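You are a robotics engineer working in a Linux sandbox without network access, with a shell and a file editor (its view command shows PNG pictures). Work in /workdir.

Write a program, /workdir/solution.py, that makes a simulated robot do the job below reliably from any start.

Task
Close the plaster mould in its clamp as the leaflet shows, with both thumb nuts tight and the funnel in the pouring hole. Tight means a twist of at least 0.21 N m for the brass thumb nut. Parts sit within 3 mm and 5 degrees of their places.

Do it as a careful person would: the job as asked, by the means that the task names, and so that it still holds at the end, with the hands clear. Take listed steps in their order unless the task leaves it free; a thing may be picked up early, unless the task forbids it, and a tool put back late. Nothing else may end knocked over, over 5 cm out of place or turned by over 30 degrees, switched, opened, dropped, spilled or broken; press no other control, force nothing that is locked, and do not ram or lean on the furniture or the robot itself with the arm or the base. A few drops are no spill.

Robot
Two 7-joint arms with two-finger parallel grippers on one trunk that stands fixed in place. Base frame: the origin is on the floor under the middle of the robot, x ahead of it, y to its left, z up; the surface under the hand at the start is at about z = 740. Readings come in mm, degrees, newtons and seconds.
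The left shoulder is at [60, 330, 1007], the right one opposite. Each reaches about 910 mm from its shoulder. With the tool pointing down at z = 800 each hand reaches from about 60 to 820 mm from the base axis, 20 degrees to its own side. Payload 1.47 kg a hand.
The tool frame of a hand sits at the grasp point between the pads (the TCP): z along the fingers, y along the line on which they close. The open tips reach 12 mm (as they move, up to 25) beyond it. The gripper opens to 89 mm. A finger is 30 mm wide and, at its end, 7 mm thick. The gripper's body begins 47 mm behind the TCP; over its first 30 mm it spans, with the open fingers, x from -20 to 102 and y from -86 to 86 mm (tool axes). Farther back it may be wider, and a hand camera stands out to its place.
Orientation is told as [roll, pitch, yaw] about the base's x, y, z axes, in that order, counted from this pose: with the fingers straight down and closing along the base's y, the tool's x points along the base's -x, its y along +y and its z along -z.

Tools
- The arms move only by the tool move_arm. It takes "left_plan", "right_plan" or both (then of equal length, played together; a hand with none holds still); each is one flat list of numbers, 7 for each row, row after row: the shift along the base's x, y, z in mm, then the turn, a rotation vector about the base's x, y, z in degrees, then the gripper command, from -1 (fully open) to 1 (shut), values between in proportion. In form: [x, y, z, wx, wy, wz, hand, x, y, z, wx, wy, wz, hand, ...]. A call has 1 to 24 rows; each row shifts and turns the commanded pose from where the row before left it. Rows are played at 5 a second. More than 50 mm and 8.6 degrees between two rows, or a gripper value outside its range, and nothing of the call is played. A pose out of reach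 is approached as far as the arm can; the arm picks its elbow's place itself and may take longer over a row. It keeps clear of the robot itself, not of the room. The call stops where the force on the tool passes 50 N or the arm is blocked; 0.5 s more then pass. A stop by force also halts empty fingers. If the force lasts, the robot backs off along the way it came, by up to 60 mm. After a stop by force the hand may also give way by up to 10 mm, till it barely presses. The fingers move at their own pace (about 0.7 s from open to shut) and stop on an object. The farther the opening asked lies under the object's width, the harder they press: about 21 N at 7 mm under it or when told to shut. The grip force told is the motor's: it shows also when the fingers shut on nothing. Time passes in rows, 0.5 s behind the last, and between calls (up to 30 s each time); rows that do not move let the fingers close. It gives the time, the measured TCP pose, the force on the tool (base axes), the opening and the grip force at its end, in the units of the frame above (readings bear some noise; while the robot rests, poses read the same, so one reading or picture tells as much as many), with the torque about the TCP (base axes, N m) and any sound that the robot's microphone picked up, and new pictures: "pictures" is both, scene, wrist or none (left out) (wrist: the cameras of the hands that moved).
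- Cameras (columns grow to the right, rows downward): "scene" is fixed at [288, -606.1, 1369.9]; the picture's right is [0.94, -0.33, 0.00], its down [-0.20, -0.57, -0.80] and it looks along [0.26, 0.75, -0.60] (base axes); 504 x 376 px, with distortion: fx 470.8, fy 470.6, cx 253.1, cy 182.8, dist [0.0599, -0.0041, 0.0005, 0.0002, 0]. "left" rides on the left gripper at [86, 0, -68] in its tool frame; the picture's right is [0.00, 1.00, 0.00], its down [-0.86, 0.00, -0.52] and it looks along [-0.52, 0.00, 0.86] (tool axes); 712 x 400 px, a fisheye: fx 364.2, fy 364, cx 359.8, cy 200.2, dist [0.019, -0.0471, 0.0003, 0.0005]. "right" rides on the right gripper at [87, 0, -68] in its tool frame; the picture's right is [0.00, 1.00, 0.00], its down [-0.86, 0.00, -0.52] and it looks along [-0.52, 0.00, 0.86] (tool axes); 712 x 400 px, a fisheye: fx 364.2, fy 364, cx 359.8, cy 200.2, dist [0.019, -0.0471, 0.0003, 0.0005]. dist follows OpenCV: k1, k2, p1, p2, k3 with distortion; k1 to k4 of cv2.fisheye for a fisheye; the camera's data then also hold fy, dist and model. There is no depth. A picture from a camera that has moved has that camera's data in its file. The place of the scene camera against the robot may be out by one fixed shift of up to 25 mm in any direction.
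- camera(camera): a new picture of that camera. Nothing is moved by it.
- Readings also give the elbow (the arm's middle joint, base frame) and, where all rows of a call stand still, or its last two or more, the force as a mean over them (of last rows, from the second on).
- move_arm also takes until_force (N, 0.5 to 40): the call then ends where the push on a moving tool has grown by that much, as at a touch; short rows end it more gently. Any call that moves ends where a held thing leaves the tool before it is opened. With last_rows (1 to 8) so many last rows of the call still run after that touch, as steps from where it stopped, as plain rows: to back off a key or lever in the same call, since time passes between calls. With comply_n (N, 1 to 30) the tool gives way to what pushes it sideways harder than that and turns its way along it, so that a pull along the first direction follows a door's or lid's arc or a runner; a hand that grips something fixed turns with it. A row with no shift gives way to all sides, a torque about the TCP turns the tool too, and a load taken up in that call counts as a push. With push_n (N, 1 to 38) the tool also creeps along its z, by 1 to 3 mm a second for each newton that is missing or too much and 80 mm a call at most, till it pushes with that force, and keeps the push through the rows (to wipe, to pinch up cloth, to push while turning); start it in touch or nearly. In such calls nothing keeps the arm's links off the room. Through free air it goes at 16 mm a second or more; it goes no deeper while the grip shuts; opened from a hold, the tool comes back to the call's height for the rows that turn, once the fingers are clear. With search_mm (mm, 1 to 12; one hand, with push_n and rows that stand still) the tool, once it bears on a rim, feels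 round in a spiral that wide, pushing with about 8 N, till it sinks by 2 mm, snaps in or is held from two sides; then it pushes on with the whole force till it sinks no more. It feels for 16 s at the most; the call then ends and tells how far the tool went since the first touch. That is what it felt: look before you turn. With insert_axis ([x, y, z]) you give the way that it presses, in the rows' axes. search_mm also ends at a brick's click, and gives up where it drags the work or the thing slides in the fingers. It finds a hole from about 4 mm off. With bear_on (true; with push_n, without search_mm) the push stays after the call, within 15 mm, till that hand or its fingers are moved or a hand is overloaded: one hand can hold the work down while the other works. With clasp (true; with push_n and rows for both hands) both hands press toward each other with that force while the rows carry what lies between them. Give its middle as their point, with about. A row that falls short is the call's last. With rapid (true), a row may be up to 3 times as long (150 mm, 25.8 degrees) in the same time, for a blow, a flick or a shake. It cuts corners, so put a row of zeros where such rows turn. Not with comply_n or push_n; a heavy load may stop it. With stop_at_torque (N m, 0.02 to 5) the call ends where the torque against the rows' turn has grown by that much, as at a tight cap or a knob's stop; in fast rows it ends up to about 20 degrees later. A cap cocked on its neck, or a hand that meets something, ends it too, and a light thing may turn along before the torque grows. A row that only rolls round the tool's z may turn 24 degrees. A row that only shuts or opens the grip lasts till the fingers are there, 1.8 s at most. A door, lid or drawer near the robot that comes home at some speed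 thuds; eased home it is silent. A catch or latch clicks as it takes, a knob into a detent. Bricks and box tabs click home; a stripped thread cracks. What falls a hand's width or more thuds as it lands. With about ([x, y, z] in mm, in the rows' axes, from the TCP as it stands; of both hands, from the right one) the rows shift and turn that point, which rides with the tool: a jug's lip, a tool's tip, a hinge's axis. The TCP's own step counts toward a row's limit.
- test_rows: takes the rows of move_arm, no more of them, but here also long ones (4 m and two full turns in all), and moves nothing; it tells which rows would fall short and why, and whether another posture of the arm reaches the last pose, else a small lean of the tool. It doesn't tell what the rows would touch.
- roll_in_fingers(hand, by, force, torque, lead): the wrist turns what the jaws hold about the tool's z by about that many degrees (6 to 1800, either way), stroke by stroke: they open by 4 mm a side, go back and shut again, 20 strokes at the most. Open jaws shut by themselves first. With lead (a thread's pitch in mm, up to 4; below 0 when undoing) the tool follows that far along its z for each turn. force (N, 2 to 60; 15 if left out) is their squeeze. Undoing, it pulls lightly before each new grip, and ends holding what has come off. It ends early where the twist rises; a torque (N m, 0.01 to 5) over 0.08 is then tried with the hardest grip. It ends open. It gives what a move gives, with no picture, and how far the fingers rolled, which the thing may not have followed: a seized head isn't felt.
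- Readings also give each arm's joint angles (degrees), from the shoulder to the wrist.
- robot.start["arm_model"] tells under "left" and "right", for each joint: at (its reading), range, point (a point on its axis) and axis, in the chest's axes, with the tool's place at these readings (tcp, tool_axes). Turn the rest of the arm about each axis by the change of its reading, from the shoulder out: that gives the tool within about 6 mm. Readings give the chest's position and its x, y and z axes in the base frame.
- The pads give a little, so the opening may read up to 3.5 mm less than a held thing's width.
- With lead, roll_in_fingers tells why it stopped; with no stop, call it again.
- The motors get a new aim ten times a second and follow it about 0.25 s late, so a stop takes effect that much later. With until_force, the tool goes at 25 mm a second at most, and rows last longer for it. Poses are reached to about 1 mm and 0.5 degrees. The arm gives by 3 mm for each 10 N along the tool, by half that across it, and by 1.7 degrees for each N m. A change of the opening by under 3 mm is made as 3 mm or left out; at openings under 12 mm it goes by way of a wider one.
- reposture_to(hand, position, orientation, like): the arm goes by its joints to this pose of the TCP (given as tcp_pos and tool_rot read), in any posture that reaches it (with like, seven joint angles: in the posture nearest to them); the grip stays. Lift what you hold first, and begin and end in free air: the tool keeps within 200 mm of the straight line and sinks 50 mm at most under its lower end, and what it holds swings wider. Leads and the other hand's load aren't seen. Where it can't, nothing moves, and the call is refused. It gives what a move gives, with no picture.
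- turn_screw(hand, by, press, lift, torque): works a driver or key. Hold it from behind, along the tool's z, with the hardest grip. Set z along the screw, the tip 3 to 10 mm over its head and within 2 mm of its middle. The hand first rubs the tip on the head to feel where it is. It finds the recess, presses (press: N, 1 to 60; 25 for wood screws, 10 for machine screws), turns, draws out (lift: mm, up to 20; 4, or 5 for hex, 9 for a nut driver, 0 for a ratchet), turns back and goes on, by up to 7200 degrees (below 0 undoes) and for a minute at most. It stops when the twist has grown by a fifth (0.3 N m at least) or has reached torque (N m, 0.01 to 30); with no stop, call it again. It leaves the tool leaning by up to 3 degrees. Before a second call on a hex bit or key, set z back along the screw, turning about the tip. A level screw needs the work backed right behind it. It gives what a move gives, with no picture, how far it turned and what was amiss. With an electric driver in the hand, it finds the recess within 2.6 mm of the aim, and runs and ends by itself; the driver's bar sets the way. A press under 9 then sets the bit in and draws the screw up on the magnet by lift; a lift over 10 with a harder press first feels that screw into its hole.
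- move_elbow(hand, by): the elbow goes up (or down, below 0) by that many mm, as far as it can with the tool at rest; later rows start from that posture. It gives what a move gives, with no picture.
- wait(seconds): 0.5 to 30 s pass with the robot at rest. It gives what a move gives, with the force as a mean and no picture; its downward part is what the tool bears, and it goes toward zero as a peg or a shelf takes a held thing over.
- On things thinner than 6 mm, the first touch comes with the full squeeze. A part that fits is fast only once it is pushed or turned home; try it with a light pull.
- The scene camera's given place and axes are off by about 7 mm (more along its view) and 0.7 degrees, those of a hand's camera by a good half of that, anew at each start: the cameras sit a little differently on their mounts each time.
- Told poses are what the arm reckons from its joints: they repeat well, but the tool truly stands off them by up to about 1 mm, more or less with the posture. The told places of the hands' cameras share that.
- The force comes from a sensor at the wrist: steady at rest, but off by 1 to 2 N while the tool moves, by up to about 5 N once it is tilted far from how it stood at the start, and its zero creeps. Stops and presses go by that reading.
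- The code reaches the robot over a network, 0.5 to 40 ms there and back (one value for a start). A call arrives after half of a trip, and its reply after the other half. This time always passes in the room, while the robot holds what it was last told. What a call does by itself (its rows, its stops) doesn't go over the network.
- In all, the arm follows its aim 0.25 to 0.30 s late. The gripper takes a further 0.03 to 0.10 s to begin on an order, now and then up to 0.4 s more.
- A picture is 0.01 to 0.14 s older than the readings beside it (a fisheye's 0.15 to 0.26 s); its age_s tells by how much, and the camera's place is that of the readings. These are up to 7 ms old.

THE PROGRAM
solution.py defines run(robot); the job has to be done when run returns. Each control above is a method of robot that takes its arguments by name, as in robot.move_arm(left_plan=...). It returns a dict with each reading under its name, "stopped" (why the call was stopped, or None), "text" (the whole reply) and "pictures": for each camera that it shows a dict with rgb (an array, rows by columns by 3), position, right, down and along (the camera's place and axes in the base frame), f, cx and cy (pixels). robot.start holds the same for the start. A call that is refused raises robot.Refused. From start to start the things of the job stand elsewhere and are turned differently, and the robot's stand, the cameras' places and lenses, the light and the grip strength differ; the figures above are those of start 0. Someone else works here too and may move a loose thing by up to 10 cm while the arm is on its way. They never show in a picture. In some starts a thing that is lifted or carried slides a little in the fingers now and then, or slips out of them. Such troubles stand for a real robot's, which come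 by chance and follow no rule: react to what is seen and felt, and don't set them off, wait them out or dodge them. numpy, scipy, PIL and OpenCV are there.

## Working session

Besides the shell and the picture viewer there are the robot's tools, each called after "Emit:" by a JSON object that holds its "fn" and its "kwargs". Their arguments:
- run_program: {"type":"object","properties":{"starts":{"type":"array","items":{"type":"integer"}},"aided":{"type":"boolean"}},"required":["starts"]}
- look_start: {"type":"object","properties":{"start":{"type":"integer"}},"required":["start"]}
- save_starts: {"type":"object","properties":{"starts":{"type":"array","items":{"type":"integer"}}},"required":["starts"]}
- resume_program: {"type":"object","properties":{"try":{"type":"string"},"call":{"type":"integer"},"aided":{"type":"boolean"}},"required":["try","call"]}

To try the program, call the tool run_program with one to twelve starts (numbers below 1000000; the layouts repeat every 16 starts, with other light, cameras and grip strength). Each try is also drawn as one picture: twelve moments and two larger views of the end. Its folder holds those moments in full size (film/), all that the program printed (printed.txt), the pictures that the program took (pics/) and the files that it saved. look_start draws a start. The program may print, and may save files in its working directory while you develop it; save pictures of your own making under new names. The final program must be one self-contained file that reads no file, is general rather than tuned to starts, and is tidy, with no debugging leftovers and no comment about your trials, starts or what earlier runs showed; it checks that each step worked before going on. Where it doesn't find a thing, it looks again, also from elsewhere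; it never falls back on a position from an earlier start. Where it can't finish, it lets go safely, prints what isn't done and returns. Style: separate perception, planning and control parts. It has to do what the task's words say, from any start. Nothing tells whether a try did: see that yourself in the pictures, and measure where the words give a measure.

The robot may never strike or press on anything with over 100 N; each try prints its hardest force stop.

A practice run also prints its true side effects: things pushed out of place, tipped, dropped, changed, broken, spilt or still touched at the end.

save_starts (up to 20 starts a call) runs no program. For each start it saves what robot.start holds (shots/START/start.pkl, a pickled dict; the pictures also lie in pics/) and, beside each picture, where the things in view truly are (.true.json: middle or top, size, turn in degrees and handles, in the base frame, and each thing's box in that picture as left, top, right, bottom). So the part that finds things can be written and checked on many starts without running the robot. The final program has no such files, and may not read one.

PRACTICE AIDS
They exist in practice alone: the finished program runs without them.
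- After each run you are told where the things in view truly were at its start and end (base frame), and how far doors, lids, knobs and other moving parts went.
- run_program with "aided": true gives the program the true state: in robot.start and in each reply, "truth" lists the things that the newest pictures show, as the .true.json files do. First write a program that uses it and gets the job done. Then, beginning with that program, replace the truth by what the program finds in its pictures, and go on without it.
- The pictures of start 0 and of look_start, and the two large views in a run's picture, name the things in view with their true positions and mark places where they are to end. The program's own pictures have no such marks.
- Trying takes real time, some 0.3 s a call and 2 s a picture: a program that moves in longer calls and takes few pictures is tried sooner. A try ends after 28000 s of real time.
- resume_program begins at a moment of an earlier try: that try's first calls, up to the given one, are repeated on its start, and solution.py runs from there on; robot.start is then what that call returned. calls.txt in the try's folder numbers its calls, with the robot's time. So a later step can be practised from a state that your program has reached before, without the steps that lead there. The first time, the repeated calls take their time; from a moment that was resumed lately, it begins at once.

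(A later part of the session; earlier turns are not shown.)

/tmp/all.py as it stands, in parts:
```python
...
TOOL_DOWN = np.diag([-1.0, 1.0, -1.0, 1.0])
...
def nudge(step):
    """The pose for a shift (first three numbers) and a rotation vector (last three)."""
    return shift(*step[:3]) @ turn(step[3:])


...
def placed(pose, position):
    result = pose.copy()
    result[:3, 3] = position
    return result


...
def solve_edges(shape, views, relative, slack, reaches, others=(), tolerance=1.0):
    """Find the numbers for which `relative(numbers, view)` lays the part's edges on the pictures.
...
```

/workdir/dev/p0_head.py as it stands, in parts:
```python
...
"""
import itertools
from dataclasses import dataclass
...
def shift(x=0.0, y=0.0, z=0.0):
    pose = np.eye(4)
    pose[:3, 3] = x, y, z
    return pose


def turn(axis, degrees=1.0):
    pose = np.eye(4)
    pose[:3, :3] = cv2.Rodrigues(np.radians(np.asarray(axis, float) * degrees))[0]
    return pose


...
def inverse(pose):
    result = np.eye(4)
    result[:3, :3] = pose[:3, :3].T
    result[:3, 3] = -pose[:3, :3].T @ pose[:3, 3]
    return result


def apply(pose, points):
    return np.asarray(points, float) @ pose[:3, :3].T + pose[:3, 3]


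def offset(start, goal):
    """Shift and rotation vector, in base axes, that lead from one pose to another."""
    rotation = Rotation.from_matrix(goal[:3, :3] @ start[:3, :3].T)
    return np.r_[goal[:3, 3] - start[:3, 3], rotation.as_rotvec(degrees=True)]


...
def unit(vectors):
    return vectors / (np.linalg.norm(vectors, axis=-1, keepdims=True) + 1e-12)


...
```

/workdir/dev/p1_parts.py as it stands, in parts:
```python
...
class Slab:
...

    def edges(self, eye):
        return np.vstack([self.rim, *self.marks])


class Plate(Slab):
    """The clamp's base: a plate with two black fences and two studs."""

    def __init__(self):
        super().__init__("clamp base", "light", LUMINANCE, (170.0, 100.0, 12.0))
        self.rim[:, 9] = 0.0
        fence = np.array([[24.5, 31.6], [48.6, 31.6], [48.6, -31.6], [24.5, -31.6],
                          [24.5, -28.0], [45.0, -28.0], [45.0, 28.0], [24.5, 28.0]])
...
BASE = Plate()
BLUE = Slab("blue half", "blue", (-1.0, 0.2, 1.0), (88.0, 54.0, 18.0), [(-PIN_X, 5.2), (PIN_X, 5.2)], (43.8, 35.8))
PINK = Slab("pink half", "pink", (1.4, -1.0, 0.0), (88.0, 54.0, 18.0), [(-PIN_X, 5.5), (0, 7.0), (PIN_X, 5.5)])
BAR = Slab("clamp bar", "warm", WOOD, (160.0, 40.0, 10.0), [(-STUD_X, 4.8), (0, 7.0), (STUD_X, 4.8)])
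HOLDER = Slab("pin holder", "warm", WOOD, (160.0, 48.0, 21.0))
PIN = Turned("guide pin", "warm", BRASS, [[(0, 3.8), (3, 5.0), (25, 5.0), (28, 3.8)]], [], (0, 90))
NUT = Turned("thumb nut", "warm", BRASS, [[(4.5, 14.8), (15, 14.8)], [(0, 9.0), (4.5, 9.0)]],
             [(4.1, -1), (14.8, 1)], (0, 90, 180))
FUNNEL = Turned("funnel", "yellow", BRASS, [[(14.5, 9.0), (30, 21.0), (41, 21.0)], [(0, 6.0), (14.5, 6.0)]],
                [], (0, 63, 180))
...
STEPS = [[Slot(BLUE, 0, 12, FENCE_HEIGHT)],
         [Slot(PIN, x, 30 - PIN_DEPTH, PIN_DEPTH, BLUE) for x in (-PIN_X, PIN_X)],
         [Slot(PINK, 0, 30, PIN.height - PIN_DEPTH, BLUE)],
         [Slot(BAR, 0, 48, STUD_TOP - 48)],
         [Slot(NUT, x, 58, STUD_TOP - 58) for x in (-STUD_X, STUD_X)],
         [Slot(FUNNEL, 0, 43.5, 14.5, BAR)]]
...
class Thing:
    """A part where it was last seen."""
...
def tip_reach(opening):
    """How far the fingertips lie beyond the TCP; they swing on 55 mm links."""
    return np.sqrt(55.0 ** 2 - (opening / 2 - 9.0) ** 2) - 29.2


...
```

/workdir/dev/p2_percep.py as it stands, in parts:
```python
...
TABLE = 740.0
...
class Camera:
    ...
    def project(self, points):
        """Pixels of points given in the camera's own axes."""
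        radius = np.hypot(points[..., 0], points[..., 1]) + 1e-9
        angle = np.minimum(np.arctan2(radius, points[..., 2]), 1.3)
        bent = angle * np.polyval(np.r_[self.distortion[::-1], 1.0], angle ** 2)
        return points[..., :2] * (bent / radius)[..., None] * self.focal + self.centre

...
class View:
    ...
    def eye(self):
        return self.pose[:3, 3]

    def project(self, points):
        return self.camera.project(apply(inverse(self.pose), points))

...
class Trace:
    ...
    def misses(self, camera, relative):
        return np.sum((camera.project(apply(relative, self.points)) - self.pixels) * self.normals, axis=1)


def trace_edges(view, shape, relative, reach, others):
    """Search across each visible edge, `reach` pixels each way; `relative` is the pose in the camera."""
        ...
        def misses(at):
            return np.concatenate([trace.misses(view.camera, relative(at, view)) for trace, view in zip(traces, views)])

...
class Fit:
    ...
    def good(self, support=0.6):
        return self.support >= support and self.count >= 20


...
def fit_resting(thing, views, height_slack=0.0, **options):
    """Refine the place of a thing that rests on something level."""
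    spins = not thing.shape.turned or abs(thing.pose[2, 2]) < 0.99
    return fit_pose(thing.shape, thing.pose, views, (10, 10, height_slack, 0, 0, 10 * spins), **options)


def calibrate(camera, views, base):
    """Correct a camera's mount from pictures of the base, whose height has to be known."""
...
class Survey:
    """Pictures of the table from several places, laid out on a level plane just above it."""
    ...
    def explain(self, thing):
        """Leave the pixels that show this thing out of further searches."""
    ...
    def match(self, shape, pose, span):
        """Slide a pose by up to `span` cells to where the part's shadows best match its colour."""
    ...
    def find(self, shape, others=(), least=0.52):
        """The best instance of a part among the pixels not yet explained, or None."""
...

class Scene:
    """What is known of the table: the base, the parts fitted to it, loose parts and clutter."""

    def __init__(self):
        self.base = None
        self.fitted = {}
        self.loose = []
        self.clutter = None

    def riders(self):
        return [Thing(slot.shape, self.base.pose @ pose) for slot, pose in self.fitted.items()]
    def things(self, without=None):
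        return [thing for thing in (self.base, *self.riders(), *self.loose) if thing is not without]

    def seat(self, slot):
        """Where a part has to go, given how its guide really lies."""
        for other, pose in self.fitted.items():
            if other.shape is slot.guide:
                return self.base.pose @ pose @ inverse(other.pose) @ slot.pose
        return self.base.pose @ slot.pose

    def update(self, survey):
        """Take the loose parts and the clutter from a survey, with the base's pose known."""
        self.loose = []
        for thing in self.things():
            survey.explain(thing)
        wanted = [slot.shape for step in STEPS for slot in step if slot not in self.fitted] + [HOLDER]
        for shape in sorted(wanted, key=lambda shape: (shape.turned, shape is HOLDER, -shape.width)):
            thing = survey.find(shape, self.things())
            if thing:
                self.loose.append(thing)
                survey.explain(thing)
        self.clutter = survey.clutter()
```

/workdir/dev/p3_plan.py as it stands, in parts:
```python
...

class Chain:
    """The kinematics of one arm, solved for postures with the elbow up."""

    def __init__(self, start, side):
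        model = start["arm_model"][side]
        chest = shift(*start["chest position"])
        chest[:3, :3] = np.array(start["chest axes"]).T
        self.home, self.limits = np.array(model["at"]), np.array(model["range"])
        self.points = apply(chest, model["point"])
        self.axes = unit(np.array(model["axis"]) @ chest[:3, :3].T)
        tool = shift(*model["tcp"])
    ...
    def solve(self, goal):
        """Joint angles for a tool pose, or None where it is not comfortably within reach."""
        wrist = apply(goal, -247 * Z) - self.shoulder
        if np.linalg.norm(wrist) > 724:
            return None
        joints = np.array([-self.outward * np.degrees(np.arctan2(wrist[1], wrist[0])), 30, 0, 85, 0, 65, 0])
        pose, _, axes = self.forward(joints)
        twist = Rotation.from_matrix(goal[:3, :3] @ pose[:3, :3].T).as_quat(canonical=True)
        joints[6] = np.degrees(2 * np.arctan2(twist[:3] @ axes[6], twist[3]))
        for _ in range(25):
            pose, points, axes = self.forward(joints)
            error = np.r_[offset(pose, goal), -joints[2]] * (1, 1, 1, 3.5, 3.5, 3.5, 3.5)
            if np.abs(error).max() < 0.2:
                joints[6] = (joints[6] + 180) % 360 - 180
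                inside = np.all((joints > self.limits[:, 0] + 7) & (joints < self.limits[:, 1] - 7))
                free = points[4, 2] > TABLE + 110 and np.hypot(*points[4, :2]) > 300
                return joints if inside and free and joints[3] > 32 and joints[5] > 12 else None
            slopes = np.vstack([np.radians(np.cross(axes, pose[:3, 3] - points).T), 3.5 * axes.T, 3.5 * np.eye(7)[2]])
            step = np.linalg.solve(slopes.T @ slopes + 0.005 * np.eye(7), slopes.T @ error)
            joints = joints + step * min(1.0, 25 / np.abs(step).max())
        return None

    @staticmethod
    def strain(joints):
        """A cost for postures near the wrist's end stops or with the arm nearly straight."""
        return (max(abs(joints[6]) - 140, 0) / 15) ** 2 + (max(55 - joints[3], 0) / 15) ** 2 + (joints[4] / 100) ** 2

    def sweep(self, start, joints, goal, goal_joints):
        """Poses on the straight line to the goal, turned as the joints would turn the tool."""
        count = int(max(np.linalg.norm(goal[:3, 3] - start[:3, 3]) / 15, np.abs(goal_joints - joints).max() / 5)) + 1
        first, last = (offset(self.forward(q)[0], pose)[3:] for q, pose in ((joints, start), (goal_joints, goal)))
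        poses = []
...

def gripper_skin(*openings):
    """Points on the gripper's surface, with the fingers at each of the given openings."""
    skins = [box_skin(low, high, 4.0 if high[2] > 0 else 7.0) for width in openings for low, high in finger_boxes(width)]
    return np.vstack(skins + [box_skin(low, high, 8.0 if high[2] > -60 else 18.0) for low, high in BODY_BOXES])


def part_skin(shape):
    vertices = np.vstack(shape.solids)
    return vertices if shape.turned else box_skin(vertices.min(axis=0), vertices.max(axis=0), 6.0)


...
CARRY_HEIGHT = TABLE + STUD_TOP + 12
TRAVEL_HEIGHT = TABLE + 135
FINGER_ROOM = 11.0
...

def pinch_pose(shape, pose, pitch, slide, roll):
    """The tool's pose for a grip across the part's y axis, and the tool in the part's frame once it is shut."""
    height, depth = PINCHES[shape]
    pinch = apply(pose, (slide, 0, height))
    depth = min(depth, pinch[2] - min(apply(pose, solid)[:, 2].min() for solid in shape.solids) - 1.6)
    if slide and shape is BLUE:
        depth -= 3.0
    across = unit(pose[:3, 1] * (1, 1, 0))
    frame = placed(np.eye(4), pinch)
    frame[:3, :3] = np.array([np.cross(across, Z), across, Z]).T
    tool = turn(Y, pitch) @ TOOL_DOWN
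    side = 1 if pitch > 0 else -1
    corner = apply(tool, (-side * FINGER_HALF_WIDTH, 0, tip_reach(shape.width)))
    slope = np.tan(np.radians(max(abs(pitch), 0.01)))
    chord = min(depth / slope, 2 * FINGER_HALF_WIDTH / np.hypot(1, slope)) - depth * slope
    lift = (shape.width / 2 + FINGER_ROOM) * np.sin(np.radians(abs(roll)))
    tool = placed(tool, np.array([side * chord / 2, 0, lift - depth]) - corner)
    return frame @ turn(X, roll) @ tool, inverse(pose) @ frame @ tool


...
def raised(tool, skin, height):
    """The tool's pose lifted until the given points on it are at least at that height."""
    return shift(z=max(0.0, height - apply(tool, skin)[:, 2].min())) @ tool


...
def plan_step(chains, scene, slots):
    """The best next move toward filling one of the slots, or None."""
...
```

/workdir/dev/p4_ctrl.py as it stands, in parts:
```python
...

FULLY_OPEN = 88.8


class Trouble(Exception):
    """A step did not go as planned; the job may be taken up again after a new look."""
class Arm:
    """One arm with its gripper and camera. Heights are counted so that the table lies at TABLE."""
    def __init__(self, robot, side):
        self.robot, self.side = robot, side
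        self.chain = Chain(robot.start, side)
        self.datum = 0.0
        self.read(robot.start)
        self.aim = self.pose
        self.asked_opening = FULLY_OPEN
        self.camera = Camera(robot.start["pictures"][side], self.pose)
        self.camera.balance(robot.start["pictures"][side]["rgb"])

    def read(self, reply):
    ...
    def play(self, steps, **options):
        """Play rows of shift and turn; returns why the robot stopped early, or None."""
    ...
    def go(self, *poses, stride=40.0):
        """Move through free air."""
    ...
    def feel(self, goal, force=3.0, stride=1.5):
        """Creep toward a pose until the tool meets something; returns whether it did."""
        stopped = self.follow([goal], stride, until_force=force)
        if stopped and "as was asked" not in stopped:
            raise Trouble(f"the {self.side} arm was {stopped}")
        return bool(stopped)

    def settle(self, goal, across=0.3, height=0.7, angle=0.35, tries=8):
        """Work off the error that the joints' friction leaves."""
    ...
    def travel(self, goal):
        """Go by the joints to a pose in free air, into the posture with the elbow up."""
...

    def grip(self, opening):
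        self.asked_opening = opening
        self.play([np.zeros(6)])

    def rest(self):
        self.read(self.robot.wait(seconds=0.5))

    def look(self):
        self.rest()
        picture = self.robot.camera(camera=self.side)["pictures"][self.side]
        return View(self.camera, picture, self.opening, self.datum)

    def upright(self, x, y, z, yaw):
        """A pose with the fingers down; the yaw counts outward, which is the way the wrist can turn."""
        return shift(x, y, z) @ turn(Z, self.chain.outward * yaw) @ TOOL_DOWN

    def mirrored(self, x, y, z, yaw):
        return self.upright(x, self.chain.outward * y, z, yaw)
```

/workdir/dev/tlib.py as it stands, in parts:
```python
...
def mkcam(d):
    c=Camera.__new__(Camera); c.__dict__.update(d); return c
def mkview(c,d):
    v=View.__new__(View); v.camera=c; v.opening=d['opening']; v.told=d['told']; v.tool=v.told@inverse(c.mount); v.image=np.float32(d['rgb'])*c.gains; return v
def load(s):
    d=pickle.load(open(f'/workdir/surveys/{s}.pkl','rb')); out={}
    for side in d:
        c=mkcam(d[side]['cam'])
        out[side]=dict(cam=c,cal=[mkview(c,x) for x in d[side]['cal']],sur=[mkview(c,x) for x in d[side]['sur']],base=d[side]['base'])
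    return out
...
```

```bash
cd /workdir/dev; cat > p5_job.py <<'EOF'


PARK = (380, 330, 1080, 40)
OVERVIEWS = [(480, 30, 1010, 10), (400, 70, 1060, 10), (570, 90, 990, 10)]
SURVEY_POSES = [(660, 80, 930, 5), (520, 80, 930, 5), (370, 70, 930, 5),
                (370, 250, 930, 15), (520, 310, 930, 20), (690, 280, 930, 20)]


class Job:
    """Works through the leaflet's steps with both arms, one at a time."""

    def __init__(self, robot):
        self.arms = {side: Arm(robot, side) for side in ("left", "right")}
        self.chains = {side: arm.chain for side, arm in self.arms.items()}
        self.scene = Scene()
        self.active = None

    # ---- Getting about

    def use(self, arm):
        """Park the other arm if it is out."""
        if self.active not in (None, arm):
            self.park(self.active)
        self.active = arm
        return arm

    def park(self, arm):
        arm.transit(arm.mirrored(*PARK))
        self.active = None

    # ---- Looking around

    def spot_base(self, arm):
        for overview in OVERVIEWS:
            arm.transit(arm.mirrored(*overview))
            base = Survey([arm.look()]).find(BASE)
            if base:
                return base
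        raise Trouble("the clamp's base is nowhere to be seen")

    def calibrate_arm(self, arm):
        """Touch the base's plate to learn its height, then find the camera's true mount from pictures of it."""
        base = self.spot_base(self.use(arm))
        spot = base.pose[:3, 3] + 15 * unit((arm.chain.shoulder - base.pose[:3, 3]) * (1, 1, 0))
        touch = arm.upright(*spot[:2], TABLE + BASE.height + tip_reach(0), 40)
        if arm.chain.solve(shift(z=70) @ touch) is not None:
            arm.grip(0)
            arm.transit(shift(z=70) @ touch)
            if arm.feel(shift(z=10) @ touch, 4.0, 5.0) or not arm.feel(shift(z=-8) @ touch, 2.5, 1.0):
                raise Trouble("the base's plate is not where it was seen")
            arm.rest()
            arm.shift_datum(touch[2, 3] - TOUCH_GIVE - arm.pose[2, 3])
            arm.go(shift(z=70) @ touch)
        arm.grip(FULLY_OPEN)
        toward = (arm.chain.shoulder - base.pose[:3, 3]) * (1, 1, 0)
        spot = base.pose[:3, 3] + unit(toward) * max(0, np.linalg.norm(toward) - 660)
        views = []
        for height, yaw in ((880, 170), (880, 90), (880, 10), (980, 10)):
            arm.transit(arm.upright(*spot[:2], height, yaw))
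            views.append(arm.look())
        fit = calibrate(arm.camera, views, base)
        if not fit.good(0.85):
            raise Trouble(f"the {arm.side} camera could not be calibrated")
        self.scene.base = Thing(BASE, fit.pose)
        arm.calibrated = True

    def survey(self):
        """Picture the whole table with both hands, and find everything on it anew."""
        views = []
        for arm in sorted(self.arms.values(), key=lambda arm: arm is not self.active):
            if not arm.calibrated:
                self.calibrate_arm(arm)
            self.use(arm).grip(FULLY_OPEN)
            for pose in OVERVIEWS[:1] + SURVEY_POSES:
                arm.transit(arm.mirrored(*pose))
                views.append(arm.look())
        self.scene.update(Survey(views))

    # ---- Moving one part

    def pick(self, arm, move):
        """Take the move's thing; returns its pose in the tool."""
        thing, shape = move.thing, move.thing.shape
        others = self.scene.things(thing)
        arm.grip(shape.width + FINGER_ROOM)
        arm.transit(shift(z=CARRY_HEIGHT - TABLE) @ move.pick)
        grasp, seen = move.pick, thing.pose
        for close in (False, True):
            fit = refind(thing, arm.look(), others, close)
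            if not fit.good(0.6):
                raise Trouble(f"the {shape.name} is not where it was")
            thing.pose = fit.pose
            if np.linalg.norm(offset(seen, thing.pose)) > 7:
                return None
            grasp = thing.pose @ inverse(seen) @ move.pick
            if not close:
                arm.settle(shift(z=45) @ grasp, across=0.6, height=2, angle=0.8)
                if arm.feel(grasp, 4.0, 4.0):
                    raise Trouble(f"a finger met something beside the {shape.name}")
        arm.settle(grasp)
        arm.grip(0)
        arm.rest()
        if abs(arm.opening - shape.width + 1) > 3.5:
            raise Trouble(f"the fingers did not close on the {shape.name}")
        self.scene.loose.remove(thing)
        view = arm.look()
        return fit_pose(shape, view.tool @ inverse(move.grip), [view], (3, 1, 0.5, 0.3, 0.5, 0.5), axes=view.tool).pose

    def carry(self, arm, shape, held, goal):
        """Lift the held part and bring it over its goal."""
        skin = np.vstack([gripper_skin(shape.width), apply(held, part_skin(shape))])
        arm.go(raised(arm.aim, skin, CARRY_HEIGHT), stride=15.0)
        over = raised(shift(z=25) @ goal @ inverse(held), skin, CARRY_HEIGHT)
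        path = arm.chain.sweep(arm.aim, arm.joints, over, arm.chain.solve(over))
        arm.go(*[raised(pose, skin, CARRY_HEIGHT) for pose in path])
        if arm.opening < shape.width - 5:
            raise Trouble(f"the {shape.name} slipped out of the fingers")

    def aim_at(self, arm, slot, held):
        """Look at the held part and at its seat; returns its pose in the tool, and the tool's pose at the seat."""
        view = arm.look()
        fit = fit_pose(slot.shape, view.tool @ held, [view], (0.5, 1, 2, 0.3, 1, 0.5), axes=view.tool)
        if not fit.good():
            raise Trouble(f"the {slot.shape.name} has shifted in the fingers")
        if not self.scene.refit(view, slot.guide, [Thing(slot.shape, fit.pose)]):
            raise Trouble("the clamp is not where it was")
        held = inverse(view.tool) @ fit.pose
        return held, aligned(slot.shape, self.scene.seat(slot), fit.pose) @ inverse(held)

    def fit_part(self, arm, slot, held):
        for _ in range(2):
            held, tool = self.aim_at(arm, slot, held)
            arm.settle(shift(z=slot.entry + 5) @ tool)
        hit = arm.feel(shift(z=-3) @ tool, 4.0, 1.2)
        arm.rest()
        print("seat", slot.shape.name, hit, offset(tool, arm.pose), arm.force, arm.moment)
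        return held, tool

    def release(self, arm, shape):
        arm.grip(shape.width + FINGER_ROOM)
        arm.go(shift(z=45) @ arm.aim, stride=10.0)
EOF
python3 - <<'EOF'
p=open('p4_ctrl.py').read()
p=p.replace('''        self.datum = 0.0
''','''        self.datum = 0.0
        self.calibrated = False
''')
p=p.replace('''FULLY_OPEN = 88.8
''','''FULLY_OPEN = 88.8
TOUCH_GIVE = 0.5
''')
p=p.replace('''    def grip(self, opening):
        self.asked_opening = opening
        self.play([np.zeros(6)])
''','''    def transit(self, goal):
        """Go up, over and down to a pose, with empty fingers."""
        start, end = (self.chain.overhead(pose) for pose in (self.aim, goal))
        if start[2, 3] > self.aim[2, 3] + 1:
            self.go(start)
        self.travel(end)
        if end[2, 3] > goal[2, 3] + 1:
            self.go(goal, stride=25.0)

    def grip(self, opening):
        if opening != self.asked_opening:
            self.asked_opening = opening
            self.play([np.zeros(6)])

    def shift_datum(self, by):
        self.datum += by
        self.read(self.reply)
        self.aim = shift(z=by) @ self.aim
''')
open('p4_ctrl.py','w').write(p)
p=open('p3_plan.py').read()
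p=p.replace('''    @staticmethod
    def strain(joints):''','''    def overhead(self, pose):
        """A pose at travel height over the given one, drawn toward the shoulder if its reach is short."""
        high = raised(pose, gripper_skin(30.0), TRAVEL_HEIGHT)
        inward = unit((self.shoulder - pose[:3, 3]) * (1, 1, 0))
        while high[2, 3] > pose[2, 3] and np.linalg.norm(apply(high, -WRIST_LENGTH * Z) - self.shoulder) > REACH - 1:
            high = shift(*2 * inward) @ high
        return high

    @staticmethod
    def strain(joints):''')
p=p.replace('''apply(goal, -247 * Z)''','''apply(goal, -WRIST_LENGTH * Z)''').replace("np.linalg.norm(wrist) > 724","np.linalg.norm(wrist) > REACH")
p=p.replace('''

class Chain:''','''
REACH, WRIST_LENGTH = 724.0, 247.0


class Chain:''')
p=p.replace('''def gripper_skin(*openings):''','''@functools.lru_cache
def gripper_skin(*openings):''')
p=p.replace('''def pinch_pose(''','''def aligned(shape, seat, pose):
    """The seat, turned about its own axis as near to the given pose as the part's symmetry allows."""
    local = inverse(seat) @ pose
    spin = np.degrees(np.arctan2(local[1, 0] - local[0, 1], local[0, 0] + local[1, 1]))
    return seat @ turn(Z, spin if shape.turned else 180 * round(spin / 180))


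def pinch_pose(''')
open('p3_plan.py','w').write(p)
p=open('p0_head.py').read()
p=p.replace("import itertools","import functools\nimport itertools")
open('p0_head.py','w').write(p)
p=open('p2_percep.py').read()
p=p.replace('''

class Scene:''','''

def refind(thing, view, others, close):
    """Fit a thing near its last place; unless the view is a close one, search around that place first."""
    if close:
        return fit_resting(thing, [view], reaches=(6, 4, 3, 2), others=others, tolerance=1.5)
    survey = Survey([view])
    for other in others:
        survey.explain(other)
    _, pose = survey.match(thing.shape, thing.pose, 10)
    return fit_resting(Thing(thing.shape, pose), [view], others=others, tolerance=1.5)


class Scene:''')
p=p.replace('''    def update(self, survey):''','''    def refit(self, view, guide=None, held=()):
        """Refine the poses of the base and of one fitted part from a close view; returns whether both were seen."""
        riders = self.riders()
        fit = fit_resting(self.base, [view], 1.5, others=[*riders, *held, *self.loose], tolerance=1.5)
        if not fit.good(0.7):
            return False
        self.base.pose = fit.pose
        riders = self.riders()
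        for slot, rider in zip(self.fitted, riders):
            if slot.shape is guide:
                above = [other for other in riders if other.pose[2, 3] > rider.pose[2, 3] + 1]
                fit = fit_resting(rider, [view], others=[*above, *held], reaches=(5, 3, 2, 2), tolerance=1.5)
                if not fit.good():
                    return False
                self.fitted[slot] = inverse(self.base.pose) @ fit.pose
        return True

    def update(self, survey):''')
open('p2_percep.py','w').write(p)
EOF
cat > x_dbg.py <<'EOF'


import pickle, time, sys
np.set_printoptions(precision=2, suppress=True, linewidth=170)
class Proxy:
    def __init__(self, robot): self._r = robot; self.n = 0; self.start = robot.start; self.Refused = robot.Refused
    def __getattr__(self, k):
        f = getattr(self._r, k)
        def g(**kw):
            self.n += 1
            return f(**kw)
        return g
ROBOT = [None]; QUIET = [False]; NPIC = [0]
def overlay(view, shape, pose, others, name):
    rel = inverse(view.pose) @ pose
    tr = trace_edges(view, shape, rel, 2, others)
    if not len(tr.points): return
    px = view.camera.project(apply(rel, tr.points)); ok = tr.found & (np.abs(tr.misses(view.camera, rel)) < 1.5)
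    lo = np.maximum(px.min(0) - 40, 0).astype(int); hi = np.minimum(px.max(0) + 40, (712, 400)).astype(int)
    k = int(np.clip(700 / (hi - lo).max(), 1, 6))
    im = cv2.resize(np.uint8(np.clip(view.image[lo[1]:hi[1], lo[0]:hi[0], ::-1], 0, 255)), None, fx=k, fy=k, interpolation=cv2.INTER_CUBIC)
    for p, o in zip(px, ok): cv2.circle(im, tuple(int(v) for v in ((p - lo + 0.5) * k - 0.5).round()), 1, (0, 255, 0) if o else (0, 0, 255), -1)
    cv2.imwrite(name, im)
_fit_pose = fit_pose
def fit_pose(shape, pose, views, slack, reaches=(8, 5, 3, 2, 2), others=(), axes=None, tolerance=1.0):
    fit = _fit_pose(shape, pose, views, slack, reaches, others, axes, tolerance)
    if tolerance != 1.8:
        NPIC[0] += 1; name = f'f{NPIC[0]:03d}_{shape.name.split()[0 if "half" in shape.name else -1]}'
        A = np.eye(4) if axes is None else axes
        mid = shift(z=shape.height / 2); d = offset(inverse(A) @ pose @ mid, inverse(A) @ fit.pose @ mid)
        print(f'   [{ROBOT[0].n}] {name} {"hand" if axes is not None else "rest"} d={d} s={fit.support:.2f} n={fit.count}')
        overlay(views[0], shape, fit.pose, others, name + '.png')
        v = views[0]
        pickle.dump(dict(shape=shape.name, pose=pose, fit=fit.pose, slack=slack, reaches=reaches, axes=axes, others=[(o.shape.name, o.pose) for o in others],
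                         view=dict(told=v.told, rgb=np.uint8((v.image / v.camera.gains).round()), opening=v.opening), cam=dict(v.camera.__dict__)), open(name + '.pkl', 'wb'))
    return fit
SHAPES = {s.name: s for s in (BASE, BLUE, PINK, BAR, HOLDER, PIN, NUT, FUNNEL)}
SLOTS = [s for st in STEPS for s in st]
def save_state(job, extra=None):
    sc = job.scene
    st = dict(start={k: v for k, v in ROBOT[0].start.items() if k != 'truth'}, n=ROBOT[0].n, active=job.active and job.active.side, extra=extra,
              arms={s: dict(datum=a.datum, aim=a.aim, asked=a.asked_opening, cam=dict(a.camera.__dict__)) for s, a in job.arms.items()},
              base=sc.base.pose, fitted={SLOTS.index(k): v for k, v in sc.fitted.items()}, loose=[(t.shape.name, t.pose) for t in sc.loose], clutter=np.float16(sc.clutter))
    pickle.dump(st, open(f'state{ROBOT[0].n}.pkl', 'wb')); print('STATE', ROBOT[0].n)
def load_state(robot, path):
    st = pickle.load(open(path, 'rb')); now = robot.start; robot.start = st['start']; robot.n = st['n']
    job = Job(robot); sc = job.scene
    for s, a in job.arms.items():
        d = st['arms'][s]; a.datum = d['datum']; a.aim = d['aim']; a.asked_opening = d['asked']; a.camera.__dict__.update(d['cam']); a.calibrated = True
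    for a in job.arms.values(): a.rest()
    job.active = job.arms.get(st['active']); sc.base = Thing(BASE, st['base']); sc.fitted = {SLOTS[k]: v for k, v in st['fitted'].items()}
    sc.loose = [Thing(SHAPES[n], p) for n, p in st['loose']]; sc.clutter = np.float32(st['clutter'])
    return job, st['extra']
EOF
cat > x_try1.py <<'EOF'
def run(robot):
    robot = ROBOT[0] = Proxy(robot)
    job = Job(robot)
    for a in job.arms.values(): job.park(a)
    job.survey(); save_state(job)
    for step in STEPS[:5]:
        while True:
            slots = [s for s in step if s not in job.scene.fitted]
            if not slots: break
            move = plan_step(job.chains, job.scene, slots); arm = job.use(job.arms[move.side]); shape = move.thing.shape
            print('MOVE', shape.name, move.side, round(move.cost, 1))
            pose = job.pick(arm, move)
            if pose is None: continue
            held = inverse(arm.pose) @ pose
            print('width', arm.opening, arm.force)
            job.carry(arm, shape, held, move.goal)
            held, tool = job.fit_part(arm, move.slot, held)
            save_state(job, (held, tool, SLOTS.index(move.slot)))
            if shape is NUT: return
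            job.release(arm, shape)
            job.scene.fitted[move.slot] = move.slot.pose
            v = arm.look()
            job.scene.refit(v)
            fit = fit_pose(shape, job.scene.base.pose @ move.slot.pose, [v], (3, 3, 3, 3, 3, 3))
            save_state(job)
EOF
cat > mk.sh <<'EOF'
#!/bin/bash
cd /workdir/dev; cat p0_head.py p1_parts.py p2_percep.py p3_plan.py p4_ctrl.py p5_job.py "$@" > ../solution.py; python3 -m py_compile ../solution.py && wc -l ../solution.py
EOF
chmod +x mk.sh; ./mk.sh x_dbg.py x_try1.py
```

```text
1363 ../solution.py
```

Emit:
{"fn": "run_program", "kwargs": {"starts": [12]}}

```text
start 12: the program crashed; ended at 155 s after 115 calls; force stops 0; side effects: none; picture: runs/010_start12/film.png
truly, at the start (base frame, mm): mould clamp base middle [501.0, 16.0, 774.0], turned 9.0 degrees; blue mould half middle [415.0, 152.0, 749.0], turned -116.0 degrees; pink mould half middle [583.0, -173.0, 749.0], turned -166.0 degrees; clamp bar middle [678.0, -234.0, 745.0], turned -90.0 degrees; brass guide pin middle [704.0, 330.0, 754.0], turned 136.0 degrees; brass guide pin middle [641.0, 322.0, 754.0], turned 8.0 degrees; small yellow funnel middle [707.0, 90.0, 760.0], turned -11.0 degrees; brass thumb nut middle [389.0, -86.0, 747.0], turned 119.0 degrees; brass thumb nut middle [632.0, -5.0, 747.0], turned -157.0 degrees; pin holder middle [635.0, 205.0, 750.0], turned -90.0 degrees; short upright panel middle [532.0, -465.0, 778.0], turned -90.0 degrees; short upright panel middle [574.0, -465.0, 778.0], turned -90.0 degrees; short upright panel middle [616.0, -465.0, 778.0], turned -90.0 degrees; panel holder middle [595.0, -465.0, 748.0], turned -90.0 degrees; long back panel middle [658.0, -465.0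, 778.0], turned -90.0 degrees
truly, at the end (base frame, mm): mould clamp base middle [501.0, 16.0, 774.0], turned 9.0 degrees; blue mould half middle [415.0, 152.0, 749.0], turned -116.0 degrees; pink mould half middle [583.0, -173.0, 749.0], turned -166.0 degrees; clamp bar middle [678.0, -234.0, 745.0], turned -90.0 degrees; brass guide pin middle [704.0, 330.0, 754.0], turned 136.0 degrees; brass guide pin middle [641.0, 322.0, 754.0], turned 8.0 degrees; small yellow funnel middle [707.0, 90.0, 760.0], turned -11.0 degrees; brass thumb nut middle [389.0, -86.0, 747.0], turned 119.0 degrees; brass thumb nut middle [632.0, -5.0, 747.0], turned -157.0 degrees; pin holder middle [635.0, 205.0, 750.0], turned -90.0 degrees; short upright panel middle [532.0, -465.0, 778.0], turned -90.0 degrees; short upright panel middle [574.0, -465.0, 778.0], turned -90.0 degrees; short upright panel middle [616.0, -465.0, 778.0], turned -90.0 degrees; panel holder middle [595.0, -465.0, 748.0], turned -90.0 degrees; long back panel middle [658.0, -465.0, 778.0], turned -90.0 degrees
STATE 105
MOVE blue half left 0.4
   [111] f001_blue rest d=[-0.31 -0.77  0.    0.    0.    0.09] s=1.00 n=196
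   [115] f002_blue rest d=[0.75 0.52 0.   0.   0.   0.09] s=0.59 n=115
Traceback (most recent call last):
  File "solution.py", line 1350, in run
    pose = job.pick(arm, move)
  File "solution.py", line 1235, in pick
    raise Trouble(f"the {shape.name} is not where it was")
<run_path>.Trouble: the blue half is not where it was
```

View /workdir/runs/010_start12/f002_blue.png

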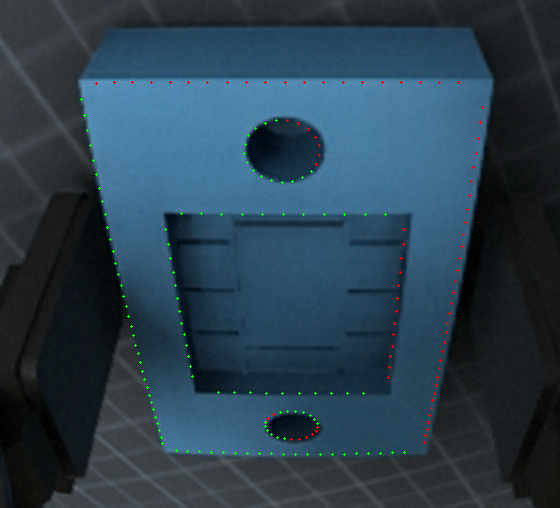

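```bash
cd /workdir/dev; cat >> tlib.py <<'EOF'
SHAPES = {s.name: s for s in (BASE, BLUE, PINK, BAR, HOLDER, PIN, NUT, FUNNEL)}
def loadfit(path):
    d=pickle.load(open(path,'rb')); d['v']=mkview(mkcam(d['cam']),d['view']); d['shape']=SHAPES[d['shape']]; d['others']=[Thing(SHAPES[n],p) for n,p in d['others']]; return d
def overlay(view, shape, pose, others, name=None, size=700):
    rel = inverse(view.pose) @ pose
    tr = trace_edges(view, shape, rel, 2, others)
    px = view.camera.project(apply(rel, tr.points)); ok = tr.found & (np.abs(tr.misses(view.camera, rel)) < 1.5)
    lo = np.maximum(px.min(0) - 40, 0).astype(int); hi = np.minimum(px.max(0) + 40, (712, 400)).astype(int)
    k = int(np.clip(size / (hi - lo).max(), 1, 6))
    im = cv2.resize(np.uint8(np.clip(view.image[lo[1]:hi[1], lo[0]:hi[0], ::-1], 0, 255)), None, fx=k, fy=k, interpolation=cv2.INTER_CUBIC)
    for p, o in zip(px, ok): cv2.circle(im, tuple(int(v) for v in ((p - lo + 0.5) * k - 0.5).round()), 1, (0, 255, 0) if o else (0, 0, 255), -1)
    if name: cv2.imwrite(name, im)
    return im
EOF
cat > t_dbg.py <<'EOF'
exec(open('/workdir/dev/tlib.py').read())
for f in ('f001_blue','f002_blue'):
    d=loadfit(f'/workdir/runs/010_start12/{f}.pkl')
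    for sl in ((10,10,5,0,0,5),(10,10,5,3,3,5)):
        fit=fit_pose(d['shape'],d['pose'],[d['v']],sl,others=d['others']); print(f,fit.pose[:3,3],offset(d['pose'],fit.pose)[3:],fit.support)
print(offset(np.eye(4),d['cam']['correction']))
st=pickle.load(open('/workdir/runs/010_start12/state105.pkl','rb')); print([a['datum'] for a in st['arms'].values()])
EOF
python3 t_dbg.py
```

```text
f001_blue [414.32 149.83 741.68] [0.   0.   0.12] 1.0
f001_blue [414.25 149.77 741.79] [-0.06  0.15  0.12] 1.0
f002_blue [414.39 149.73 741.56] [0.   0.   0.01] 1.0
f002_blue [414.35 149.67 741.58] [-0.05  0.09  0.01] 1.0
[ 2.98  2.32 -6.19 -0.23  0.02  0.07]
[np.float64(-0.041360134997830755), np.float64(1.1586398650022147)]
```

```bash
cd /workdir/dev; python3 - <<'EOF'
p=open('p2_percep.py').read()
i=p.index('def refind('); j=p.index('class Scene:')
p=p[:i]+'''def refind(thing, view, others):
    """Search for a thing around its last place, and fit it there."""
    survey = Survey([view])
    for other in others:
        survey.explain(other)
    _, pose = survey.match(thing.shape, thing.pose, 10)
    return fit_resting(Thing(thing.shape, pose), [view], 0.0 if thing.shape.turned else 1.5, others=others, tolerance=1.5)


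'''+p[j:]
open('p2_percep.py','w').write(p)
p=open('p5_job.py').read()
i=p.index('        grasp, seen = move.pick'); j=p.index('        arm.grip(0)\n        arm.rest()\n        if abs(arm.opening')
p=p[:i]+'''        in_part = inverse(thing.pose) @ move.pick
        views = [arm.look()]
        fit = refind(thing, views[0], others)
        if not fit.good(0.7):
            raise Trouble(f"the {shape.name} is not where it was")
        moved = np.linalg.norm(offset(thing.pose, fit.pose))
        thing.pose = fit.pose
        if moved > 7:
            return None
        arm.settle(shift(z=45) @ thing.pose @ in_part, across=0.6, height=2, angle=0.8)
        if arm.feel(shift(z=0.7) @ thing.pose @ in_part, 4.0, 4.0):
            raise Trouble(f"a finger met something beside the {shape.name}")
        views.insert(0, arm.look())
        fit = fit_resting(thing, views, 1.5, reaches=(7, 5, 3, 2, 2), others=others, tolerance=1.5)
        if not fit.good(0.7):
            raise Trouble(f"the {shape.name} is not between the fingers")
        print("z", fit.pose[2, 3] - TABLE)
        thing.pose = fit.pose
        arm.settle(thing.pose @ in_part)
'''+p[j:]
p=p.replace('''        return fit_pose(shape, view.tool @ inverse(move.grip), [view], (3, 1, 0.5, 0.3, 0.5, 0.5), axes=view.tool).pose''','''        pose = placed(view.tool @ inverse(move.grip), thing.pose[:3, 3])
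        return fit_pose(shape, pose, [view], (1, 1, 0.3, 0.3, 0.3, 0.5), axes=view.tool, tolerance=1.5).pose''')
p=p.replace("(0.5, 1, 2, 0.3, 1, 0.5), axes=view.tool)","(0.5, 1, 2, 0.3, 1, 0.5), axes=view.tool, tolerance=1.5)")
open('p5_job.py','w').write(p)
t=open('x_try1.py').read()
t=t.replace('''    job = Job(robot)
    for a in job.arms.values(): job.park(a)
    job.survey(); save_state(job)
''','''    job, extra = load_state(robot, '/workdir/runs/010_start12/state105.pkl')
''')
open('x_try1.py','w').write(t)
EOF
./mk.sh x_dbg.py x_try1.py; sed -n 100,108p ../runs/010_start12/calls.txt | cut -c1-200
```

```text
1365 ../solution.py
100 116.8 s reposture_to
101 117.9 s wait
102 117.9 s camera
103 120.4 s reposture_to
104 121.4 s wait
105 121.4 s camera
106 144.3 s reposture_to
107 145.5 s move_arm
108 147.2 s reposture_to
```

Emit:
{"fn": "resume_program", "kwargs": {"try": "runs/010_start12", "call": 105}}

```text
start 12: the program crashed; ended at 158 s after 30 calls; force stops 0; side effects: mould lower is still touched; picture: runs/011_start12/film.png
truly, at the start (base frame, mm): mould clamp base middle [501.0, 16.0, 774.0], turned 9.0 degrees; blue mould half middle [415.0, 152.0, 749.0], turned -116.0 degrees; pink mould half middle [583.0, -173.0, 749.0], turned -166.0 degrees; clamp bar middle [678.0, -234.0, 745.0], turned -90.0 degrees; brass guide pin middle [704.0, 330.0, 754.0], turned 136.0 degrees; brass guide pin middle [641.0, 322.0, 754.0], turned 8.0 degrees; small yellow funnel middle [707.0, 90.0, 760.0], turned -11.0 degrees; brass thumb nut middle [389.0, -86.0, 747.0], turned 119.0 degrees; brass thumb nut middle [632.0, -5.0, 747.0], turned -157.0 degrees; pin holder middle [635.0, 205.0, 750.0], turned -90.0 degrees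; short upright panel middle [532.0, -465.0, 778.0], turned -90.0 degrees; short upright panel middle [574.0, -465.0, 778.0], turned -90.0 degrees; short upright panel middle [616.0, -465.0, 778.0], turned -90.0 degrees; panel holder middle [595.0, -465.0, 748.0], turned -90.0 degrees; long back panel middle [658.0, -465.0, 778.0], turned -90.0 degrees
truly, at the end (base frame, mm): mould clamp base middle [501.0, 16.0, 774.0], turned 9.0 degrees; blue mould half middle [499.0, 14.0, 827.0], turned 8.0 degrees; pink mould half middle [583.0, -173.0, 749.0], turned -166.0 degrees; clamp bar middle [678.0, -234.0, 745.0], turned -90.0 degrees; brass guide pin middle [704.0, 330.0, 754.0], turned 136.0 degrees; brass guide pin middle [641.0, 322.0, 754.0], turned 8.0 degrees; small yellow funnel middle [707.0, 90.0, 760.0], turned -11.0 degrees; brass thumb nut middle [389.0, -86.0, 747.0], turned 119.0 degrees; brass thumb nut middle [632.0, -5.0, 747.0], turned -157.0 degrees; pin holder middle [635.0, 205.0, 750.0], turned -90.0 degrees; mould leaflet middle [860.0, 6.0, 873.0], turned -92.0 degrees; short upright panel middle [532.0, -465.0, 778.0], turned -90.0 degrees; short upright panel middle [574.0, -465.0, 778.0], turned -90.0 degrees; short upright panel middle [616.0, -465.0, 778.0], turned -90.0 degrees; panel holder middle [595.0, -465.0, 748.0], turned -90.0 degrees; long back panel middle [658.0, -465.0, 778.0], turned -90.0 degrees
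MOVE blue half left 0.4
   [113] f001_blue rest d=[-0.49 -1.11  1.71  0.    0.    0.09] s=1.00 n=196
   [117] f002_blue rest d=[ 0.02  0.05  0.04  0.    0.   -0.01] s=1.00 n=392
z 1.7485578500849215
   [130] f003_blue hand d=[0.07 0.07 0.2  0.01 0.19 0.02] s=0.53 n=86
width 52.0 [-0.2  0.   2.4]
   [135] f004_blue hand d=[-0.15 -0.82 -0.09  0.    0.04 -0.01] s=0.52 n=85
Traceback (most recent call last):
  File "solution.py", line 1357, in run
    held, tool = job.fit_part(arm, move.slot, held)
                 ~~~~~~~~~~~~^^^^^^^^^^^^^^^^^^^^^^
  File "solution.py", line 1280, in fit_part
    held, tool = self.aim_at(arm, slot, held)
                 ~~~~~~~~~~~^^^^^^^^^^^^^^^^^
  File "solution.py", line 1272, in aim_at
    raise Trouble(f"the {slot.shape.name} has shifted in the fingers")
<run_path>.Trouble: the blue half has shifted in the fingers
```

View /workdir/runs/011_start12/f004_blue.png

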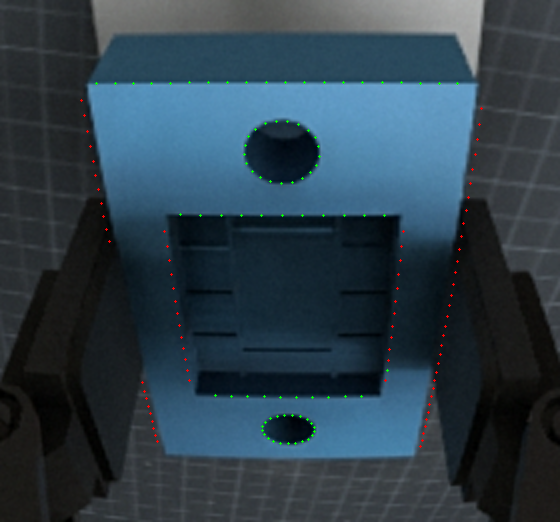

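```bash
cd /workdir; sed -n 117,135p runs/011_start12/calls.txt | cut -c1-200; cat > dev/t_dbg.py <<'EOF'
exec(open('/workdir/dev/tlib.py').read())
for f in ('f002_blue','f003_blue','f004_blue'):
    d=loadfit(f'/workdir/runs/011_start12/{f}.pkl')
    fit=fit_pose(d['shape'],d['pose'],[d['v']],(10,10,5,3,3,5),others=d['others']); print(f,fit.pose[:3,3],offset(d['pose'],fit.pose),fit.support, 'inhand',offset(TOOL_DOWN,inverse(d['v'].tool)@fit.pose),d['v'].tool[:3,3])
EOF
python3 dev/t_dbg.py
```

```text
117 137.7 s camera
118 138.5 s move_arm
119 139.3 s move_arm
120 140.1 s move_arm
121 140.8 s move_arm
122 141.6 s move_arm
123 142.5 s move_arm
124 143.3 s move_arm
125 144.1 s move_arm
126 144.8 s move_arm
127 146.5 s move_arm
128 147.6 s wait
129 148.6 s wait
130 148.6 s camera
131 150.4 s move_arm
132 156.0 s move_arm
133 157.1 s move_arm
134 158.2 s wait
135 158.2 s camera
f002_blue [414.58 150.01 741.7 ] [ 0.03  0.15 -0.01  0.1   0.14  0.01] 1.0 inhand [-0.03 -0.06 27.27 -0.11  0.05 -0.17] [414.52 149.97 768.97]
f003_blue [415.68 152.06 739.18] [ 1.1   2.14 -2.57  1.29 -0.73 -0.04] 0.7345679012345679 inhand [-2.66 -0.78 29.24  0.1  -1.48  0.04] [413.78 149.89 768.41]
f004_blue [496.5   14.18 818.11] [-2.88  0.85 -2.16  0.45  1.89 -0.33] 0.7222222222222222 inhand [-2.65 -1.06 29.09  0.7  -1.54  0.38] [499.48  13.52 847.19]
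```

```bash
cd /workdir; cat > dev/t_dbg.py <<'EOF'
exec(open('/workdir/dev/tlib.py').read())
for f in ('f003_blue','f004_blue'):
    d=loadfit(f'/workdir/runs/011_start12/{f}.pkl'); v=d['v']
    rel=inverse(v.pose)@d['pose']
    n,s,c=solve_edges(BLUE,[v],lambda at,view: rel@nudge(at[:6])@np.diag([1+at[6]/100,1+at[7]/100,1,1]),(3,3,3,2,2,2,0,5),(8,5,3,2,2))
    print(n,s,c,v.opening)
    n,s,c=solve_edges(BLUE,[v],lambda at,view: rel@nudge(at[:6])@np.diag([1+at[6]/100,1+at[7]/100,1,1]),(3,3,0,2,2,2,5,5),(8,5,3,2,2))
    print(n,s,c,v.opening)
EOF
python3 dev/t_dbg.py; ls runs/011_start12 runs/011_start12/pics | head -40
```

```text
[-0.06  0.07 -0.29 -0.06  0.22 -0.01  0.   -3.53] 0.9485714285714286 166 52.0
[-0.37  0.09  0.   -0.06  0.25 -0.01 -0.3  -3.87] 0.9485714285714286 166 52.0
[ 0.27 -0.8  -0.02  0.05 -0.04  0.05  0.   -3.56] 0.8457142857142858 148 52.0
[ 0.24 -0.8   0.    0.04 -0.02  0.05  0.01 -3.59] 0.8457142857142858 148 52.0
runs/011_start12:
calls.txt
f001_blue.pkl
f001_blue.png
f002_blue.pkl
f002_blue.png
f003_blue.pkl
f003_blue.png
f004_blue.pkl
f004_blue.png
film
film.png
pics
printed.txt
solution.py

runs/011_start12/pics:
125_right.json
125_right.png
134_left.json
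134_left.png
139_left.json
139_left.png
153_left.json
153_left.png
159_left.json
159_left.png
```

```bash
cd /workdir/dev; python3 - <<'EOF'
p=open('p1_parts.py').read()
p=p.replace('''    def edges(self, eye):
        return np.vstack([self.rim, *self.marks])
''','''    def edges(self, eye):
        return np.vstack([self.rim, *self.marks])

    def squeezed(self, opening):
        """The shape between shut fingers; the mould's halves are soft and get narrower."""
        shape = copy.copy(self)
        scale = np.ones(self.rim.shape[1])
        scale[1] = opening / self.width if self in (BLUE, PINK) else 1.0
        shape.rim, shape.marks = self.rim * scale, [mark * scale for mark in self.marks]
        return shape
''')
p=p.replace('''    def edges(self, eye):
        loops = [outline''','''    def squeezed(self, opening):
        return self

    def edges(self, eye):
        loops = [outline''')
open('p1_parts.py','w').write(p)
p=open('p0_head.py').read()
p=p.replace("import functools","import copy\nimport functools")
open('p0_head.py','w').write(p)
p=open('p5_job.py').read()
p=p.replace("return fit_pose(shape, pose, [view]","return fit_pose(shape.squeezed(arm.opening), pose, [view]")
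p=p.replace("fit = fit_pose(slot.shape, view.tool @ held","fit = fit_pose(slot.shape.squeezed(arm.opening), view.tool @ held")
p=p.replace("arm.settle(thing.pose @ in_part)","arm.settle(thing.pose @ in_part, across=0.7, angle=0.7, tries=3)")
open('p5_job.py','w').write(p)
EOF
cat >> x_dbg.py <<'EOF'
_settle = Arm.settle
def settle(self, goal, **kw):
    log = []; play = self.play
    def p(steps, **o):
        r = play(steps, **o); e = offset(goal, self.pose); log.append('(%.1f %.1f %.1f %.1f)' % (*e[:3], np.linalg.norm(e[3:]))); return r
    self.play = p
    try: _settle(self, goal, **kw)
    finally: del self.play
    print('   settle', ''.join(log))
Arm.settle = settle
EOF
./mk.sh x_dbg.py x_try1.py
```

```text
1387 ../solution.py
```

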